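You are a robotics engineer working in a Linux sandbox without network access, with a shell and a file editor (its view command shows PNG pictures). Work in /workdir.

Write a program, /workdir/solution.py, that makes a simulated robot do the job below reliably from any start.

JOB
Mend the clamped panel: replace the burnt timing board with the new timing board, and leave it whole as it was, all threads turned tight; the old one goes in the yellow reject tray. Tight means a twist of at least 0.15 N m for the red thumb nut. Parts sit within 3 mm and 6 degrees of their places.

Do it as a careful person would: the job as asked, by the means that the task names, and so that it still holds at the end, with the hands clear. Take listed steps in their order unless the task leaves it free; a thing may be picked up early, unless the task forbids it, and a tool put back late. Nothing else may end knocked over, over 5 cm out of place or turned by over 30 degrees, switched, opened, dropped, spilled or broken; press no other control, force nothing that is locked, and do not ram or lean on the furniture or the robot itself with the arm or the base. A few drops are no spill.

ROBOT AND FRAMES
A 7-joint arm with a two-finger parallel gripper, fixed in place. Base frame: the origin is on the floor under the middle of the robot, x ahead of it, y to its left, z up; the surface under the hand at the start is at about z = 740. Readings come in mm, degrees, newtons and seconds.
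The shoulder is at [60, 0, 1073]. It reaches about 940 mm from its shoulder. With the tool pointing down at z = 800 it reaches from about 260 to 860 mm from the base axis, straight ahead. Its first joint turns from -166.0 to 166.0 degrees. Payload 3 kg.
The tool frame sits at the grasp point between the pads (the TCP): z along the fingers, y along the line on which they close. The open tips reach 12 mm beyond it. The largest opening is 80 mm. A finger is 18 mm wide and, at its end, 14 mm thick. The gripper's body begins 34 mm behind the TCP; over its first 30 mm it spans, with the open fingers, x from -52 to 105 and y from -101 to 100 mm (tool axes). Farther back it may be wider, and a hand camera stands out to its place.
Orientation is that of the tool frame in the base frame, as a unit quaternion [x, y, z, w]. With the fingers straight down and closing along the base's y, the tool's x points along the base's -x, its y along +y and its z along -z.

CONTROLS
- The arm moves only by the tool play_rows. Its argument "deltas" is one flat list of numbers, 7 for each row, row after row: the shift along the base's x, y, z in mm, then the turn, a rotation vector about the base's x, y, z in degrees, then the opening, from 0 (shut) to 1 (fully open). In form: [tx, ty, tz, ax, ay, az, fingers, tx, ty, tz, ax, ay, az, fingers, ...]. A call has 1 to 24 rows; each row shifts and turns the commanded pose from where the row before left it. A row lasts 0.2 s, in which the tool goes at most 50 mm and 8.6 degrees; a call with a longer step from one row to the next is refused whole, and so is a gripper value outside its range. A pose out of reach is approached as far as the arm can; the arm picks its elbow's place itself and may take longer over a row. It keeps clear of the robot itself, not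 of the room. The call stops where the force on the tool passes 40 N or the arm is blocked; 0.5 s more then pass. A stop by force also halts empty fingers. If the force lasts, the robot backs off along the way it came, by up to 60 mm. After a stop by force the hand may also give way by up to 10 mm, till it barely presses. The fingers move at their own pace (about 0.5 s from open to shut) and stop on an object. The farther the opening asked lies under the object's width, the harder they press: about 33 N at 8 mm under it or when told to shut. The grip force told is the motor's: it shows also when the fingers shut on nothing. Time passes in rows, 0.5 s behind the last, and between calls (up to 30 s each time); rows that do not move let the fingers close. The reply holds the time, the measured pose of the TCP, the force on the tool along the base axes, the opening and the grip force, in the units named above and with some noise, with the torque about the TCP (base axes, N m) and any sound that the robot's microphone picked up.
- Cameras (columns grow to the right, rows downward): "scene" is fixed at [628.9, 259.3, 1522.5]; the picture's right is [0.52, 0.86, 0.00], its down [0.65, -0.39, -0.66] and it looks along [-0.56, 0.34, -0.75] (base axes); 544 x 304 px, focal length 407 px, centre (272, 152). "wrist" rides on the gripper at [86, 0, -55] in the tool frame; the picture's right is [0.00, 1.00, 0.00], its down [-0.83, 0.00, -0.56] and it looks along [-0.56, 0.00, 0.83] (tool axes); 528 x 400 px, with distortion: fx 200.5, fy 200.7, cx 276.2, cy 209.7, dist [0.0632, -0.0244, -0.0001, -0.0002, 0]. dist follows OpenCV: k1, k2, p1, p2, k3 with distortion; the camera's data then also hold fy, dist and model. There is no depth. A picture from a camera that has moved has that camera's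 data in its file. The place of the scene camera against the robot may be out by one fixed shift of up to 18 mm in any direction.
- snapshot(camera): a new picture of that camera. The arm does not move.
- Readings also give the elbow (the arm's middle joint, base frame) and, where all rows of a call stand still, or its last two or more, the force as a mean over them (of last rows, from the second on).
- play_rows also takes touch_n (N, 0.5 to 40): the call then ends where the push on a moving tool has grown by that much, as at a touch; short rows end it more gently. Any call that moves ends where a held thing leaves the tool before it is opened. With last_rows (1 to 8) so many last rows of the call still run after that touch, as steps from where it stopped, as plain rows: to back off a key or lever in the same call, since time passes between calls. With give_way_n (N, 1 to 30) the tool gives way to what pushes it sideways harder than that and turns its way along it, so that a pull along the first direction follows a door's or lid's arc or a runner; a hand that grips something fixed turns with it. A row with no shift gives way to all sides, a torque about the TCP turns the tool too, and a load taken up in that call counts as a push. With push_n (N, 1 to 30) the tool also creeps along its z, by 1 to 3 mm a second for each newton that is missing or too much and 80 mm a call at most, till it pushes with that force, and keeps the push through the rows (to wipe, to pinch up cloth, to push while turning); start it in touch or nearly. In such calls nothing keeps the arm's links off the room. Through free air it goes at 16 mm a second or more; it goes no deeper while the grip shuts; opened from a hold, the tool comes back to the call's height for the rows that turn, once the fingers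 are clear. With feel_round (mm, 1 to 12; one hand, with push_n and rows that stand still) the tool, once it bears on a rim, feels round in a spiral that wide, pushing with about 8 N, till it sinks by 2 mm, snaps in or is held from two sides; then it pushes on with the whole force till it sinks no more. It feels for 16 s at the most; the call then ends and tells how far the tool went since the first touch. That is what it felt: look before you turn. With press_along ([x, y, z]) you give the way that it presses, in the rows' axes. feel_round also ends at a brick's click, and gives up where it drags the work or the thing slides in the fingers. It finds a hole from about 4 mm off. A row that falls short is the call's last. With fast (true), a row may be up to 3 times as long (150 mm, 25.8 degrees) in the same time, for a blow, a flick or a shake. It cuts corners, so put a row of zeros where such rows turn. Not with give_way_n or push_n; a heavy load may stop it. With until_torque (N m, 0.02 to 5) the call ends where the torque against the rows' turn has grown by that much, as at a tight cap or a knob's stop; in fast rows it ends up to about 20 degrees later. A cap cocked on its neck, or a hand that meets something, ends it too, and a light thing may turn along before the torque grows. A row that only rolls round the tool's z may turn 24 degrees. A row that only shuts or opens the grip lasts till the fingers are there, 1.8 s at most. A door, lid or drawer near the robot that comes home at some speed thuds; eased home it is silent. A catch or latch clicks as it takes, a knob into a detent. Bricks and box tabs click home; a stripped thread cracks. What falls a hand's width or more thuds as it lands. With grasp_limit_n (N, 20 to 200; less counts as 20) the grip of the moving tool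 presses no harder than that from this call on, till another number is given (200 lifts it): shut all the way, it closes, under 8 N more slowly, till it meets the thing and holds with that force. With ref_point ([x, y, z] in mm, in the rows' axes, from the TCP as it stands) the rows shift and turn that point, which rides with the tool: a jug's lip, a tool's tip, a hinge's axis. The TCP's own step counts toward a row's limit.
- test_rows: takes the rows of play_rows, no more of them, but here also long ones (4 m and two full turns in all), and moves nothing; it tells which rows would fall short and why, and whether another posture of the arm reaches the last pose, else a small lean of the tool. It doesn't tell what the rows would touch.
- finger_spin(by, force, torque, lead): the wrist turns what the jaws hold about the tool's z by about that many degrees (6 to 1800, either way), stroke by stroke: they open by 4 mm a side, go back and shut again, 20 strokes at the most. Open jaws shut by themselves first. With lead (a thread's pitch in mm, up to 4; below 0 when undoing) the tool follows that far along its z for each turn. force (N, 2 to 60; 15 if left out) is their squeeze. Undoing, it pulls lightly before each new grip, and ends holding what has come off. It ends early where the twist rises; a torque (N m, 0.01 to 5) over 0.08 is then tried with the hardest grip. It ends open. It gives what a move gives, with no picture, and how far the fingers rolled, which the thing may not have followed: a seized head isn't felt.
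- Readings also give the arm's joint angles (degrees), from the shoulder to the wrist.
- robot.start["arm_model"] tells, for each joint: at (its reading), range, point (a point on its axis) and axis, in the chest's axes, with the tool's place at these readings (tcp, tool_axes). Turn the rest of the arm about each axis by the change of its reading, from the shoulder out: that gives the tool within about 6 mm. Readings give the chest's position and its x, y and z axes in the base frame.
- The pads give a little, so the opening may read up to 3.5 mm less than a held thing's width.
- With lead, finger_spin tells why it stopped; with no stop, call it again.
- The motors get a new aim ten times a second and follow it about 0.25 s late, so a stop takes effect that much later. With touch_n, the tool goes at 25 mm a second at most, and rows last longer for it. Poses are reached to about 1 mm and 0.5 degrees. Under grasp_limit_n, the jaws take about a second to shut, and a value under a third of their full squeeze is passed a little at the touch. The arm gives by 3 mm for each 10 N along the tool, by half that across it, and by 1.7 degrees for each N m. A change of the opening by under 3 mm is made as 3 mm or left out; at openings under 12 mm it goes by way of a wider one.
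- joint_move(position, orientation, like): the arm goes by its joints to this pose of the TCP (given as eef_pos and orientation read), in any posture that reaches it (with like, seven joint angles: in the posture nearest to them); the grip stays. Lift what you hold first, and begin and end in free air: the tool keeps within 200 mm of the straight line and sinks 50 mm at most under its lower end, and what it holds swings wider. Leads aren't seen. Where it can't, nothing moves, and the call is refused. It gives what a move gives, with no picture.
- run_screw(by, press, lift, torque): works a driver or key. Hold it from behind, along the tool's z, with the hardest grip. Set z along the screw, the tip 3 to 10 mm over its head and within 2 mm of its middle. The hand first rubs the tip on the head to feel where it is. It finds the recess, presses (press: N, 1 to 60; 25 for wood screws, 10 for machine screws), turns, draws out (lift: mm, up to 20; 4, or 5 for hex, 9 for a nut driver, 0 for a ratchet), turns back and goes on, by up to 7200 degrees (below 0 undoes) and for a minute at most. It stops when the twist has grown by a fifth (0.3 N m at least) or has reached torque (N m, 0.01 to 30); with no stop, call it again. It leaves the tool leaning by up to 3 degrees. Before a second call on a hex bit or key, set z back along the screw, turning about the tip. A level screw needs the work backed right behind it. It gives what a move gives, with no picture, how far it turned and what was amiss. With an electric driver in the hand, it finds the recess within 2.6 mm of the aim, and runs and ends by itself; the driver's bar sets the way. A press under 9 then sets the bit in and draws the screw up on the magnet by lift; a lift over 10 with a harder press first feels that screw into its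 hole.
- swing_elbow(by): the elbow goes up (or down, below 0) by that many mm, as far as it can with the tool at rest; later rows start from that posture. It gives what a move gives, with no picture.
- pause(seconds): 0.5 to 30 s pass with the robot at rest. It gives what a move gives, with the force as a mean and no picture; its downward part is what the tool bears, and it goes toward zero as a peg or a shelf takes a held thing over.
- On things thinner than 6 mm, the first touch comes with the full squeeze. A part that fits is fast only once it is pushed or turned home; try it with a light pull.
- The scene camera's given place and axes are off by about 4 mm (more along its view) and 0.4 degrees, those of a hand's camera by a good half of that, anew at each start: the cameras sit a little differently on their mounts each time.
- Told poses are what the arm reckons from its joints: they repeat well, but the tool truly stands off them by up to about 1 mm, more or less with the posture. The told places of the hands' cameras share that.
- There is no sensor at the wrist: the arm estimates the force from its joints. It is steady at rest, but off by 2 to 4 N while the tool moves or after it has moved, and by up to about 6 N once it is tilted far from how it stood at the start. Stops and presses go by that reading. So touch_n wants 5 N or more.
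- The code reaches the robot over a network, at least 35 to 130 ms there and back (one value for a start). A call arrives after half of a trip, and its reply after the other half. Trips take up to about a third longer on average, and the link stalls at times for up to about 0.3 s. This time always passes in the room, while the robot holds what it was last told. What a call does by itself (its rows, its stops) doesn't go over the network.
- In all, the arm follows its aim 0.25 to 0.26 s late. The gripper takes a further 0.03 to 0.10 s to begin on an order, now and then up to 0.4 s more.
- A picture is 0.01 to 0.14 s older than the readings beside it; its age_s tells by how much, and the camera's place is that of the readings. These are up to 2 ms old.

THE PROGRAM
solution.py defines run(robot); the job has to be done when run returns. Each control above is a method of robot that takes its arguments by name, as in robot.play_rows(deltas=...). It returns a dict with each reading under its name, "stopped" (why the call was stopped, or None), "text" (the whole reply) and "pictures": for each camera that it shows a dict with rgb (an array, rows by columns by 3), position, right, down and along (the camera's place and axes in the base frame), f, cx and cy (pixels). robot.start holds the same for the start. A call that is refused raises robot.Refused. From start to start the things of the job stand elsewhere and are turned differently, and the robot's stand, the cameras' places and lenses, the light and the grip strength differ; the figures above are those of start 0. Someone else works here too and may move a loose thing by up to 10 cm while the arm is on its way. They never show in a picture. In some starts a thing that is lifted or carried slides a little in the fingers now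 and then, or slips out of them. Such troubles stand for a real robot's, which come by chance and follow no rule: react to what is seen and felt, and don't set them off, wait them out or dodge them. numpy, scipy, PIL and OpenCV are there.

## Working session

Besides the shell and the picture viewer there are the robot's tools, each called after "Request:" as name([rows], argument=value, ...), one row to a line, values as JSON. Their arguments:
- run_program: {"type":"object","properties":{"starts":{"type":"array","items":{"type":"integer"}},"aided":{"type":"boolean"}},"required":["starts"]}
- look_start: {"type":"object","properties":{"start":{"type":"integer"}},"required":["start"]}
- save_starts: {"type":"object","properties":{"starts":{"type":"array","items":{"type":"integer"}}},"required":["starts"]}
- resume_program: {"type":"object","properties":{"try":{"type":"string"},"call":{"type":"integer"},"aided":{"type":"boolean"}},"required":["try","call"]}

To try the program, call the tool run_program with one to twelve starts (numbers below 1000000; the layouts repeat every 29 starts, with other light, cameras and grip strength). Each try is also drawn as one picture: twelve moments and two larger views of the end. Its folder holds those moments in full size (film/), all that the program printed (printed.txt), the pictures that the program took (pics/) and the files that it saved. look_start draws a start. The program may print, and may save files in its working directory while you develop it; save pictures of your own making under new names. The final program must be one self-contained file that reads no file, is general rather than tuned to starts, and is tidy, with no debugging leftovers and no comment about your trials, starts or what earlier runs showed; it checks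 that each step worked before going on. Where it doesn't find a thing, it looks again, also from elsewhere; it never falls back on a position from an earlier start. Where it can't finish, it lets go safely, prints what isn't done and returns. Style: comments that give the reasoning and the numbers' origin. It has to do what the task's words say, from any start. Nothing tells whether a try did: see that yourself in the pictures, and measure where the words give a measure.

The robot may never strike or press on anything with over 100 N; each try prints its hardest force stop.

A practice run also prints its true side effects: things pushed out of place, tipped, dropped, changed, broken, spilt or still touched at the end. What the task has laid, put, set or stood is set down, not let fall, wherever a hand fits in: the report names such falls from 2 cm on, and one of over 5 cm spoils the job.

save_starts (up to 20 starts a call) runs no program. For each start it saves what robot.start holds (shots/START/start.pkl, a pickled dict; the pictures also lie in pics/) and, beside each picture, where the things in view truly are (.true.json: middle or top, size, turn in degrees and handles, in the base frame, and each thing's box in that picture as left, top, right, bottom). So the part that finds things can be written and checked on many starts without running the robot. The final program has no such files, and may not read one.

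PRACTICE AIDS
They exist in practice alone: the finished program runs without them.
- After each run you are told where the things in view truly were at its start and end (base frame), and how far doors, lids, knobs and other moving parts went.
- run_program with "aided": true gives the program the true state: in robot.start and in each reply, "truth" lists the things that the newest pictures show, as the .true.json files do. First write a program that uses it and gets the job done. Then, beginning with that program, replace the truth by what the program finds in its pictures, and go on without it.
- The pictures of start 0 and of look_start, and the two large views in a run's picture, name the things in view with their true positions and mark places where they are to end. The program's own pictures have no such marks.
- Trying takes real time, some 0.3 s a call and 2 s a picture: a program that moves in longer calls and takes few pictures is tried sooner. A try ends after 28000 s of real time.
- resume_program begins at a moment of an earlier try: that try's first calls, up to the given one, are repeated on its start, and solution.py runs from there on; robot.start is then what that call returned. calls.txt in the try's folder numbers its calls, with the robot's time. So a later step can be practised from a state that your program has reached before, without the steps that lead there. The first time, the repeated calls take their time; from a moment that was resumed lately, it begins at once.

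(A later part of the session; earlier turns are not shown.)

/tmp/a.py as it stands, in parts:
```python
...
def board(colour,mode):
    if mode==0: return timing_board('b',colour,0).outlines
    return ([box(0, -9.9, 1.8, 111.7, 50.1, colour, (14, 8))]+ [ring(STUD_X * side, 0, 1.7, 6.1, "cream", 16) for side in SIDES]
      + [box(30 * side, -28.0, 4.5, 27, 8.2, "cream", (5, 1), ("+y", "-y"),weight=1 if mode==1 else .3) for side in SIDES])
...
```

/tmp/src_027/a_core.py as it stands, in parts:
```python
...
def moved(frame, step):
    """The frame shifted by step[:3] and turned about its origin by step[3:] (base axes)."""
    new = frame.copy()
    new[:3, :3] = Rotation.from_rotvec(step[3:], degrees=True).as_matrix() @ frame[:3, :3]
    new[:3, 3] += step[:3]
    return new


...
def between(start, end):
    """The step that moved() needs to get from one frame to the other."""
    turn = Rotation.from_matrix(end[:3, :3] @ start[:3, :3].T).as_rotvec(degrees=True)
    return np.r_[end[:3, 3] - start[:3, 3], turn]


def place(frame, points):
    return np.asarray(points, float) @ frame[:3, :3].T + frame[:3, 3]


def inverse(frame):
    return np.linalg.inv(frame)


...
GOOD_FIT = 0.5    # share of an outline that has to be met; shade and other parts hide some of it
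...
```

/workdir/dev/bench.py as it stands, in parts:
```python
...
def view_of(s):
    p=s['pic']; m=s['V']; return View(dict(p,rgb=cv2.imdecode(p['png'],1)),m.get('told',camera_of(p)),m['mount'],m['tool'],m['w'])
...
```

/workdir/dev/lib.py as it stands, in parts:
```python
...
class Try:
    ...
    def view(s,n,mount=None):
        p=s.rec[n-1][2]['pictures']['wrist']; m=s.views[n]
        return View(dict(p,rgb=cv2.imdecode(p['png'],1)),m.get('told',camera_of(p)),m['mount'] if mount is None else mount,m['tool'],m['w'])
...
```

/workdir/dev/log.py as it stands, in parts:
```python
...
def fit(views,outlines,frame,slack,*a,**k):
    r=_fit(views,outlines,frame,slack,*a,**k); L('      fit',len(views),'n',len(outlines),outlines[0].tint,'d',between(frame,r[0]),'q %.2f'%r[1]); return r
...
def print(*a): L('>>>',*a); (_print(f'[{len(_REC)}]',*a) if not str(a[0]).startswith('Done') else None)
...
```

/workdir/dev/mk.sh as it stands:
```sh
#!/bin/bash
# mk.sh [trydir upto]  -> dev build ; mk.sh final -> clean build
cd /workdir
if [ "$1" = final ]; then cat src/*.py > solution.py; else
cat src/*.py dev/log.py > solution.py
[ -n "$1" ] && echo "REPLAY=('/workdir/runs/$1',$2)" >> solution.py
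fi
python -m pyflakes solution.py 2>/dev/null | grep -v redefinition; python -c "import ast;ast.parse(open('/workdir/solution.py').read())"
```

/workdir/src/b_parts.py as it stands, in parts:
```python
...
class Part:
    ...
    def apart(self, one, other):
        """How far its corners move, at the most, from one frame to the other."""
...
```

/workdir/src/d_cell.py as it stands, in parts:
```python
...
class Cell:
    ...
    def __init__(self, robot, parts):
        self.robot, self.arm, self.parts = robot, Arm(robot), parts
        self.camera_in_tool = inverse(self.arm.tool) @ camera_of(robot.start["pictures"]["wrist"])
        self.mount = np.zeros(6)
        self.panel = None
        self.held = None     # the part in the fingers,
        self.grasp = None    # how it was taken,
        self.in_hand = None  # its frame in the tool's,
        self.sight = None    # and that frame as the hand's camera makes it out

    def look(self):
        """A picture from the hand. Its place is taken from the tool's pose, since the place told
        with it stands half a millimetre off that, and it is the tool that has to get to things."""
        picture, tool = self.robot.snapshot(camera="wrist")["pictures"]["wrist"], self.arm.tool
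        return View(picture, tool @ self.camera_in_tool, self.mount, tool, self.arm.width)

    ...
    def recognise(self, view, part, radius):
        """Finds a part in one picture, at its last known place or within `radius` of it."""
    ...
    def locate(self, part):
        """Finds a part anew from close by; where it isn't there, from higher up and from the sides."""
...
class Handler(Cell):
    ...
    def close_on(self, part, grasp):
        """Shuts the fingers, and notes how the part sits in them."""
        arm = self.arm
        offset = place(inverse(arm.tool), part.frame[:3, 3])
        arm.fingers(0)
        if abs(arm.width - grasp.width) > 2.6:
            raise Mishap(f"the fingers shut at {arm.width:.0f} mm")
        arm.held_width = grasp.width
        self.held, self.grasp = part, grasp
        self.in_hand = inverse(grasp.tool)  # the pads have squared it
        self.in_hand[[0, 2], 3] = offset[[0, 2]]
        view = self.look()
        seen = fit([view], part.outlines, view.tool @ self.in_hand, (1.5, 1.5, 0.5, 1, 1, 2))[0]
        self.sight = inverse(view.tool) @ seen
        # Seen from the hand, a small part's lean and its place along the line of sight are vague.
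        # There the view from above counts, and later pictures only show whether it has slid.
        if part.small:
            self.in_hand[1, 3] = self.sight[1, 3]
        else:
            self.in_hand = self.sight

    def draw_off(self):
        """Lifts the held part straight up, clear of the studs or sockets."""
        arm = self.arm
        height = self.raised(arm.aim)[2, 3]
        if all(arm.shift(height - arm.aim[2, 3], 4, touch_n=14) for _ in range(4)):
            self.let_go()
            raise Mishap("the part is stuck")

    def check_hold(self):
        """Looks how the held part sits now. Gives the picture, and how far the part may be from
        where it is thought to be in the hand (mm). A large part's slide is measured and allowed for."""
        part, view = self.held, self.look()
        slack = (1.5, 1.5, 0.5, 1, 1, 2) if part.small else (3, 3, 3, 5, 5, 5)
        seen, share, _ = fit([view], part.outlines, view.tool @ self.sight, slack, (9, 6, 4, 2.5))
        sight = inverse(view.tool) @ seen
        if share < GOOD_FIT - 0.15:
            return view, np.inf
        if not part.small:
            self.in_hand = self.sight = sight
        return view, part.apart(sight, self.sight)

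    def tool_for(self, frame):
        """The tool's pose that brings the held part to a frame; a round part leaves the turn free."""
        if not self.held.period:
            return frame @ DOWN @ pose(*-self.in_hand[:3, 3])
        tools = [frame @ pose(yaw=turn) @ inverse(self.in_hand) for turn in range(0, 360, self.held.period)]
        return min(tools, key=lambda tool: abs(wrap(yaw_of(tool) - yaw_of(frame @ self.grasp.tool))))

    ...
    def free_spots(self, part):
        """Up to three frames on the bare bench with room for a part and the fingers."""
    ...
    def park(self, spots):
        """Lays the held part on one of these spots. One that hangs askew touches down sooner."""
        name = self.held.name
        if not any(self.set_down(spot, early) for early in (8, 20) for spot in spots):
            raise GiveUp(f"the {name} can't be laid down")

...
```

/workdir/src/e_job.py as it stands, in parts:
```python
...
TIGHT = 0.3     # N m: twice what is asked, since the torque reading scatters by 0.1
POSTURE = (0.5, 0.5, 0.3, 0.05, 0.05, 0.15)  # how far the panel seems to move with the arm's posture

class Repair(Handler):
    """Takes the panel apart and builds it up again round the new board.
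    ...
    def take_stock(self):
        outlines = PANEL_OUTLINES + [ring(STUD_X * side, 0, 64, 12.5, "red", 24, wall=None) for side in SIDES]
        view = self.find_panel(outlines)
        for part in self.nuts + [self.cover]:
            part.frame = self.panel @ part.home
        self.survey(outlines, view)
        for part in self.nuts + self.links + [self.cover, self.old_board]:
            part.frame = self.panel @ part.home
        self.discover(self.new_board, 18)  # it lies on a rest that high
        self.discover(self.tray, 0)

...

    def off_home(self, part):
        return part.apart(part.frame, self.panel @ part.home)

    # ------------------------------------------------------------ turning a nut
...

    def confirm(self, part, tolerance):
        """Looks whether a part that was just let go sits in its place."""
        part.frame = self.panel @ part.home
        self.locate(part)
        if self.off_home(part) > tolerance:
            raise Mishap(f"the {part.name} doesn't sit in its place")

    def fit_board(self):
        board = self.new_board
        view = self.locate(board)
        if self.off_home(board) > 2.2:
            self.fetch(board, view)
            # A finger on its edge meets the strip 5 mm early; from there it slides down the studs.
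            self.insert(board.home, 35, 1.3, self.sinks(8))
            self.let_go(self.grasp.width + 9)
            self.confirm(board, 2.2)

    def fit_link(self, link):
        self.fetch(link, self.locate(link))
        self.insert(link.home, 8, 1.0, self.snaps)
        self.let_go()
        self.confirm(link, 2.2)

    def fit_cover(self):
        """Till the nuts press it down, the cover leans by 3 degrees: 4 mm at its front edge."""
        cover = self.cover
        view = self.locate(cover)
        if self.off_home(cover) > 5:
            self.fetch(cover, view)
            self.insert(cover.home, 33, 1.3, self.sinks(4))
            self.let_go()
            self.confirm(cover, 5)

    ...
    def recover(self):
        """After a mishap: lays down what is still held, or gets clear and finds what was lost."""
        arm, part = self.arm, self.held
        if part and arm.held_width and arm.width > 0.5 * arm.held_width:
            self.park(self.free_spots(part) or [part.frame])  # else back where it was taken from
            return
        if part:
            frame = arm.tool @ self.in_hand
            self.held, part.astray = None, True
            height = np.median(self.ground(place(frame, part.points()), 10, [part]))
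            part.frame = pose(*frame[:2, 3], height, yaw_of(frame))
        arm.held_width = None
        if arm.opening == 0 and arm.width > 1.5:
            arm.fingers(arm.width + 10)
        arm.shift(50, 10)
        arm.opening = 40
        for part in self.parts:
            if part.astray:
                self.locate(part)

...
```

```bash
cd /workdir && python - <<'EOF'
def sub(f,a,b,n=1):
    s=open(f).read(); assert s.count(a)>=1,(f,a); open(f,'w').write(s.replace(a,b) if n==0 else s.replace(a,b,n))
b='src/b_parts.py'; d='src/d_cell.py'; e='src/e_job.py'
sub(d,'''        self.held = None     # the part in the fingers,
        self.grasp = None    # how it was taken,
        self.in_hand = None  # its frame in the tool's,
        self.sight = None    # and that frame as the hand's camera makes it out
''','''        self.held = None     # the part in the fingers,
        self.grasp = None    # how it was taken,
        self.in_hand = None  # and its frame in the tool's
        self.as_taken = self.as_seen = None  # that frame at the grasp: as planned, and as the camera had it
''')
s=open(d).read()
i=s.index("        self.in_hand = inverse(grasp.tool)  # the pads have squared it"); j=s.index('    def draw_off')
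s=s[:i]+'''        self.as_taken = inverse(grasp.tool)  # the pads have squared it
        self.as_taken[[0, 2], 3] = offset[[0, 2]]
        self.in_hand = self.as_taken.copy()
        self.as_seen, _ = self.see_held(self.look())
        # Seen from the hand, a small part's lean and its place along the line of sight are vague.
        # There the view from above counts, and later pictures only show whether it has slid.
        if part.small:
            self.in_hand[1, 3] = self.as_seen[1, 3]
        else:
            self.in_hand = self.as_seen

    def see_held(self, view):
        """The held part's frame in the tool's as a picture has it, and the share of its outline met.
        Each fit starts from the grasp, since fits that build on each other drift."""
        slack = (1.5, 1.5, 0.5, 1, 1, 2) if self.held.small else (3, 3, 3, 5, 5, 5)
        seen, share, _ = fit([view], self.held.outlines, view.tool @ self.as_taken, slack, (9, 6, 4, 2.5))
        return inverse(view.tool) @ seen, share

'''+s[j:]
i=s.index("        part, view = self.held, self.look()\n"); j=s.index('    def tool_for')
s=s[:i]+'''        view = self.look()
        seen, share = self.see_held(view)
        if share < GOOD_FIT - 0.15:
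            return view, np.inf
        if not self.held.small:
            self.in_hand = self.as_seen = seen
        return view, self.held.apart(seen, self.as_seen)

'''+s[j:]
open(d,'w').write(s)
sub(e,'''            self.park(self.free_spots(part) or [part.frame])  # else back where it was taken from
''','''            spots = self.free_spots(part) if part.rest is None else [part.rest]
            self.park(spots + [part.frame])  # at worst, back where it was taken from
''')
sub(e,'''        view = self.locate(board)
        if self.off_home(board) > 2.2:
''','''        view = self.locate(board)
        if board.rest is None:
            board.rest = board.frame
        if self.off_home(board) > 2.2:
''')
sub('dev/log.py','s.sight','s.as_seen',0)
EOF
dev/mk.sh; cat > /tmp/t1.py <<'EOF'
exec(open('/workdir/dev/bench.py').read())
import types
from collections import defaultdict
t=Try('027_start42'); job=Repair(types.SimpleNamespace(start=t.start))
P={p.name:p for p in job.parts}
R=defaultdict(list)
for s in S:
    if s['kind']!='located': continue
    p=P[s['part']]; V=s['V']; job.panel=V['panel']
    if p.home is None: continue
    for q in job.parts: q.frame=V['parts'][q.name]
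    home=job.panel@p.home
    if np.linalg.norm(np.array(s['true']['centre'])-home[:3,3])>(30 if 'cover' in p.name else 12): continue
    p.frame=home; job.held=None
    fr=job.recognise(view_of(s),p,120)
    R[p.name.split(' ',1)[1]].append(p.apart(fr,home) if fr is not None else 99)
for k,v in R.items(): print(k,len(v),np.sort(v).round(1)[-14:])
EOF
python /tmp/t1.py
```

```text
cover 37 [1.9 1.9 1.9 1.9 1.9 1.9 1.9 2.  2.  2.9 3.4 3.6 4.9 6.1]
cable link 70 [0.9 1.  1.  1.  1.1 1.1 1.1 1.1 1.3 1.4 1.7 1.8 1.9 2.2]
timing board 37 [1.1 1.2 1.2 1.2 1.2 1.3 1.3 1.3 1.4 1.4 1.4 1.5 1.5 1.8]
thumb nut 21 [0.7 0.7 0.8 0.8 0.8 0.9 1.  1.3 1.4 1.4 1.5 3.  3.  3.5]
```

```bash
cd /workdir && cat >> /tmp/t1.py <<'EOF'
print()
for s in S:
    if s['kind']!='located': continue
    p=P[s['part']]; V=s['V']; job.panel=V['panel']
    if p.home is None or 'nut' in p.name: continue
    for q in job.parts: q.frame=V['parts'][q.name]
    home=job.panel@p.home
    if np.linalg.norm(np.array(s['true']['centre'])-home[:3,3])>(30 if 'cover' in p.name else 12): continue
    p.frame=home; job.held=None; v=view_of(s)
    fr=job.recognise(v,p,120); a=p.apart(fr,home)
    if a>(2.5 if 'cover' in p.name else 1.5):
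        f2,q,_=fit([v],p.outlines,home,(4,4,1.5,.7,.7,5))
        print(s['run'],s['n'],p.name,'%.1f'%a,between(home,fr).round(1),'first fit q %.2f'%q,between(home,f2).round(1),'true tilt',s['true'].get('tilt'))
EOF
python /tmp/t1.py | tail -n +6
```

```text
016_start9 369 shield cover 6.1 [ 0.   1.   0.1  5.   0.3 -0.2] first fit q 0.49 [ 0.2 -0.2 -1.   0.7 -0.1 -0.2] true tilt 3
017_start1 550 shield cover 2.9 [ 0.1  0.4  0.1  1.7 -1.3  0.5] first fit q 0.54 [ 0.3  0.3 -0.6  0.6 -0.6  0.1] true tilt 3
017_start10 586 shield cover 4.9 [ 0.   1.3 -0.1  3.5  0.5 -0.2] first fit q 0.51 [ 0.2  0.3 -0.7  0.7  0.1  0.1] true tilt 3
017_start7 324 new timing board 1.8 [ 1.1 -0.9  0.7  0.8  0.2 -0.1] first fit q 0.91 [ 1.1 -0.9  0.7  0.8  0.2 -0.1] true tilt 0
027_start11 259 new timing board 1.5 [-0.8 -0.6  0.7  0.8  0.3 -0. ] first fit q 0.86 [-0.8 -0.6  0.7  0.8  0.3 -0. ] true tilt 0
027_start17 333 shield cover 3.4 [-0.5  0.7  1.   3.5  0.1 -0.4] first fit q 0.50 [-0.6 -0.1 -0.5  0.7 -0.   0.3] true tilt 3
027_start29 319 shield cover 3.6 [ 0.1  0.7 -0.4  1.8  0.5  0.8] first fit q 0.49 [ 0.6  0.4 -1.   0.7 -0.1 -0.1] true tilt 3
027_start35 201 right cable link 2.2 [1.  0.2 1.9 0.1 0.1 0. ] first fit q 0.97 [1.  0.2 1.9 0.1 0.1 0. ] true tilt 0
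027_start35 216 left cable link 1.9 [ 0.9  0.4  1.6  0.1 -0.  -0. ] first fit q 0.88 [ 0.9  0.4  1.6  0.1 -0.  -0. ] true tilt 0
027_start35 286 left cable link 1.7 [ 0.8 -0.1  1.5  0.  -0.  -0.1] first fit q 0.93 [ 0.8 -0.1  1.5  0.  -0.  -0.1] true tilt 0
027_start35 325 right cable link 1.8 [ 0.8 -0.1  1.6  0.1  0.  -0.1] first fit q 0.95 [ 0.8 -0.1  1.6  0.1  0.  -0.1] true tilt 0
```

```bash
cd /workdir && python - <<'EOF'
def sub(f,a,b,n=1):
    s=open(f).read(); assert s.count(a)>=1,(f,a); open(f,'w').write(s.replace(a,b) if n==0 else s.replace(a,b,n))
b='src/b_parts.py'; d='src/d_cell.py'; e='src/e_job.py'
sub(e,'''    def off_home(self, part):
        return part.apart(part.frame, self.panel @ part.home)
''','''    def seat(self, part):
        """How a part lies in its place. Till the nuts press it down, the cover leans to the front."""
        return self.panel @ moved(part.home, [0, 0, 0, COVER_LEAN * (part is self.cover), 0, 0])

    def seated(self, part):
        """Within the 3 mm that are asked; the cover's bare metal gives a fit that is 1.5 mm vaguer."""
        return part.apart(part.frame, self.seat(part)) < 3 + 1.5 * (part is self.cover)
''')
sub(e,'''    def confirm(self, part, tolerance):
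        """Looks whether a part that was just let go sits in its place."""
        part.frame = self.panel @ part.home
        self.locate(part)
        if self.off_home(part) > tolerance:
''','''    def confirm(self, part):
        """Looks whether a part that was just let go sits in its place."""
        part.frame = self.seat(part)
        self.locate(part)
        if not self.seated(part):
''')
sub(e,'if self.off_home(board) > 2.2:','if not self.seated(board):')
sub(e,'self.confirm(board, 2.2)','self.confirm(board)')
sub(e,'self.confirm(link, 2.2)','self.confirm(link)')
sub(e,'''        """Till the nuts press it down, the cover leans by 3 degrees: 4 mm at its front edge."""
''','')
sub(e,'if self.off_home(cover) > 5:','if not self.seated(cover):')
sub(e,'self.confirm(cover, 5)','self.confirm(cover)')
sub(e,'''        for part in self.nuts + self.links + [self.cover, self.old_board]:
            part.frame = self.panel @ part.home
''','''        for part in self.nuts + self.links + [self.cover, self.old_board]:
            part.frame = self.seat(part)
''')
sub(e,'POSTURE = (','COVER_LEAN = 3.0  # degrees\nPOSTURE = (')
EOF
dev/mk.sh; sed -i 's/home=job.panel@p.home/home=job.seat(p)/' /tmp/t1.py; python /tmp/t1.py
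```

```text
cover 37 [1.6 1.6 1.7 1.7 1.9 1.9 1.9 2.  2.1 2.2 2.2 2.3 2.7 4.2]
cable link 70 [0.9 1.  1.  1.  1.1 1.1 1.1 1.1 1.3 1.4 1.7 1.8 1.9 2.2]
timing board 37 [1.1 1.2 1.2 1.2 1.2 1.3 1.3 1.3 1.4 1.4 1.4 1.5 1.5 1.8]
thumb nut 21 [0.7 0.7 0.8 0.8 0.8 0.9 1.  1.3 1.4 1.4 1.5 3.  3.  3.5]

016_start9 369 shield cover 2.7 [-0.2  0.9 -0.2  1.3  0.7 -0.2] first fit q 0.53 [ 0.2  0.5 -0.5  0.2  0.1 -0.3] true tilt 3
017_start7 324 new timing board 1.8 [ 1.1 -0.9  0.7  0.8  0.2 -0.1] first fit q 0.91 [ 1.1 -0.9  0.7  0.8  0.2 -0.1] true tilt 0
027_start11 259 new timing board 1.5 [-0.8 -0.6  0.7  0.8  0.3 -0. ] first fit q 0.86 [-0.8 -0.6  0.7  0.8  0.3 -0. ] true tilt 0
027_start35 201 right cable link 2.2 [1.  0.2 1.9 0.1 0.1 0. ] first fit q 0.97 [1.  0.2 1.9 0.1 0.1 0. ] true tilt 0
027_start35 216 left cable link 1.9 [ 0.9  0.4  1.6  0.1 -0.  -0. ] first fit q 0.88 [ 0.9  0.4  1.6  0.1 -0.  -0. ] true tilt 0
027_start35 286 left cable link 1.7 [ 0.8 -0.1  1.5  0.  -0.  -0.1] first fit q 0.93 [ 0.8 -0.1  1.5  0.  -0.  -0.1] true tilt 0
027_start35 325 right cable link 1.8 [ 0.8 -0.1  1.6  0.1  0.  -0.1] first fit q 0.95 [ 0.8 -0.1  1.6  0.1  0.  -0.1] true tilt 0
027_start42 178 shield cover 4.2 [ 0.3  0.4  0.  -3.3 -0.2 -0.2] first fit q 0.50 [ 0.3  1.5  0.1 -0.5 -0.2 -0.2] true tilt 0
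```

```bash
cd /workdir && python - <<'EOF'
def sub(f,a,b,n=1):
    s=open(f).read(); assert s.count(a)>=1,(f,a); open(f,'w').write(s.replace(a,b) if n==0 else s.replace(a,b,n))
e='src/e_job.py'
sub(e,'''        """Within the 3 mm that are asked; the cover's bare metal gives a fit that is 1.5 mm vaguer."""
        return part.apart(part.frame, self.seat(part)) < 3 + 1.5 * (part is self.cover)''','''        """Within the 3 mm that are asked. The cover may also lie level, which lifts its edge by 3 more."""
        return part.apart(part.frame, self.seat(part)) < (6 if part is self.cover else 3)''')
EOF
dev/mk.sh
```

```text
(no output)
```

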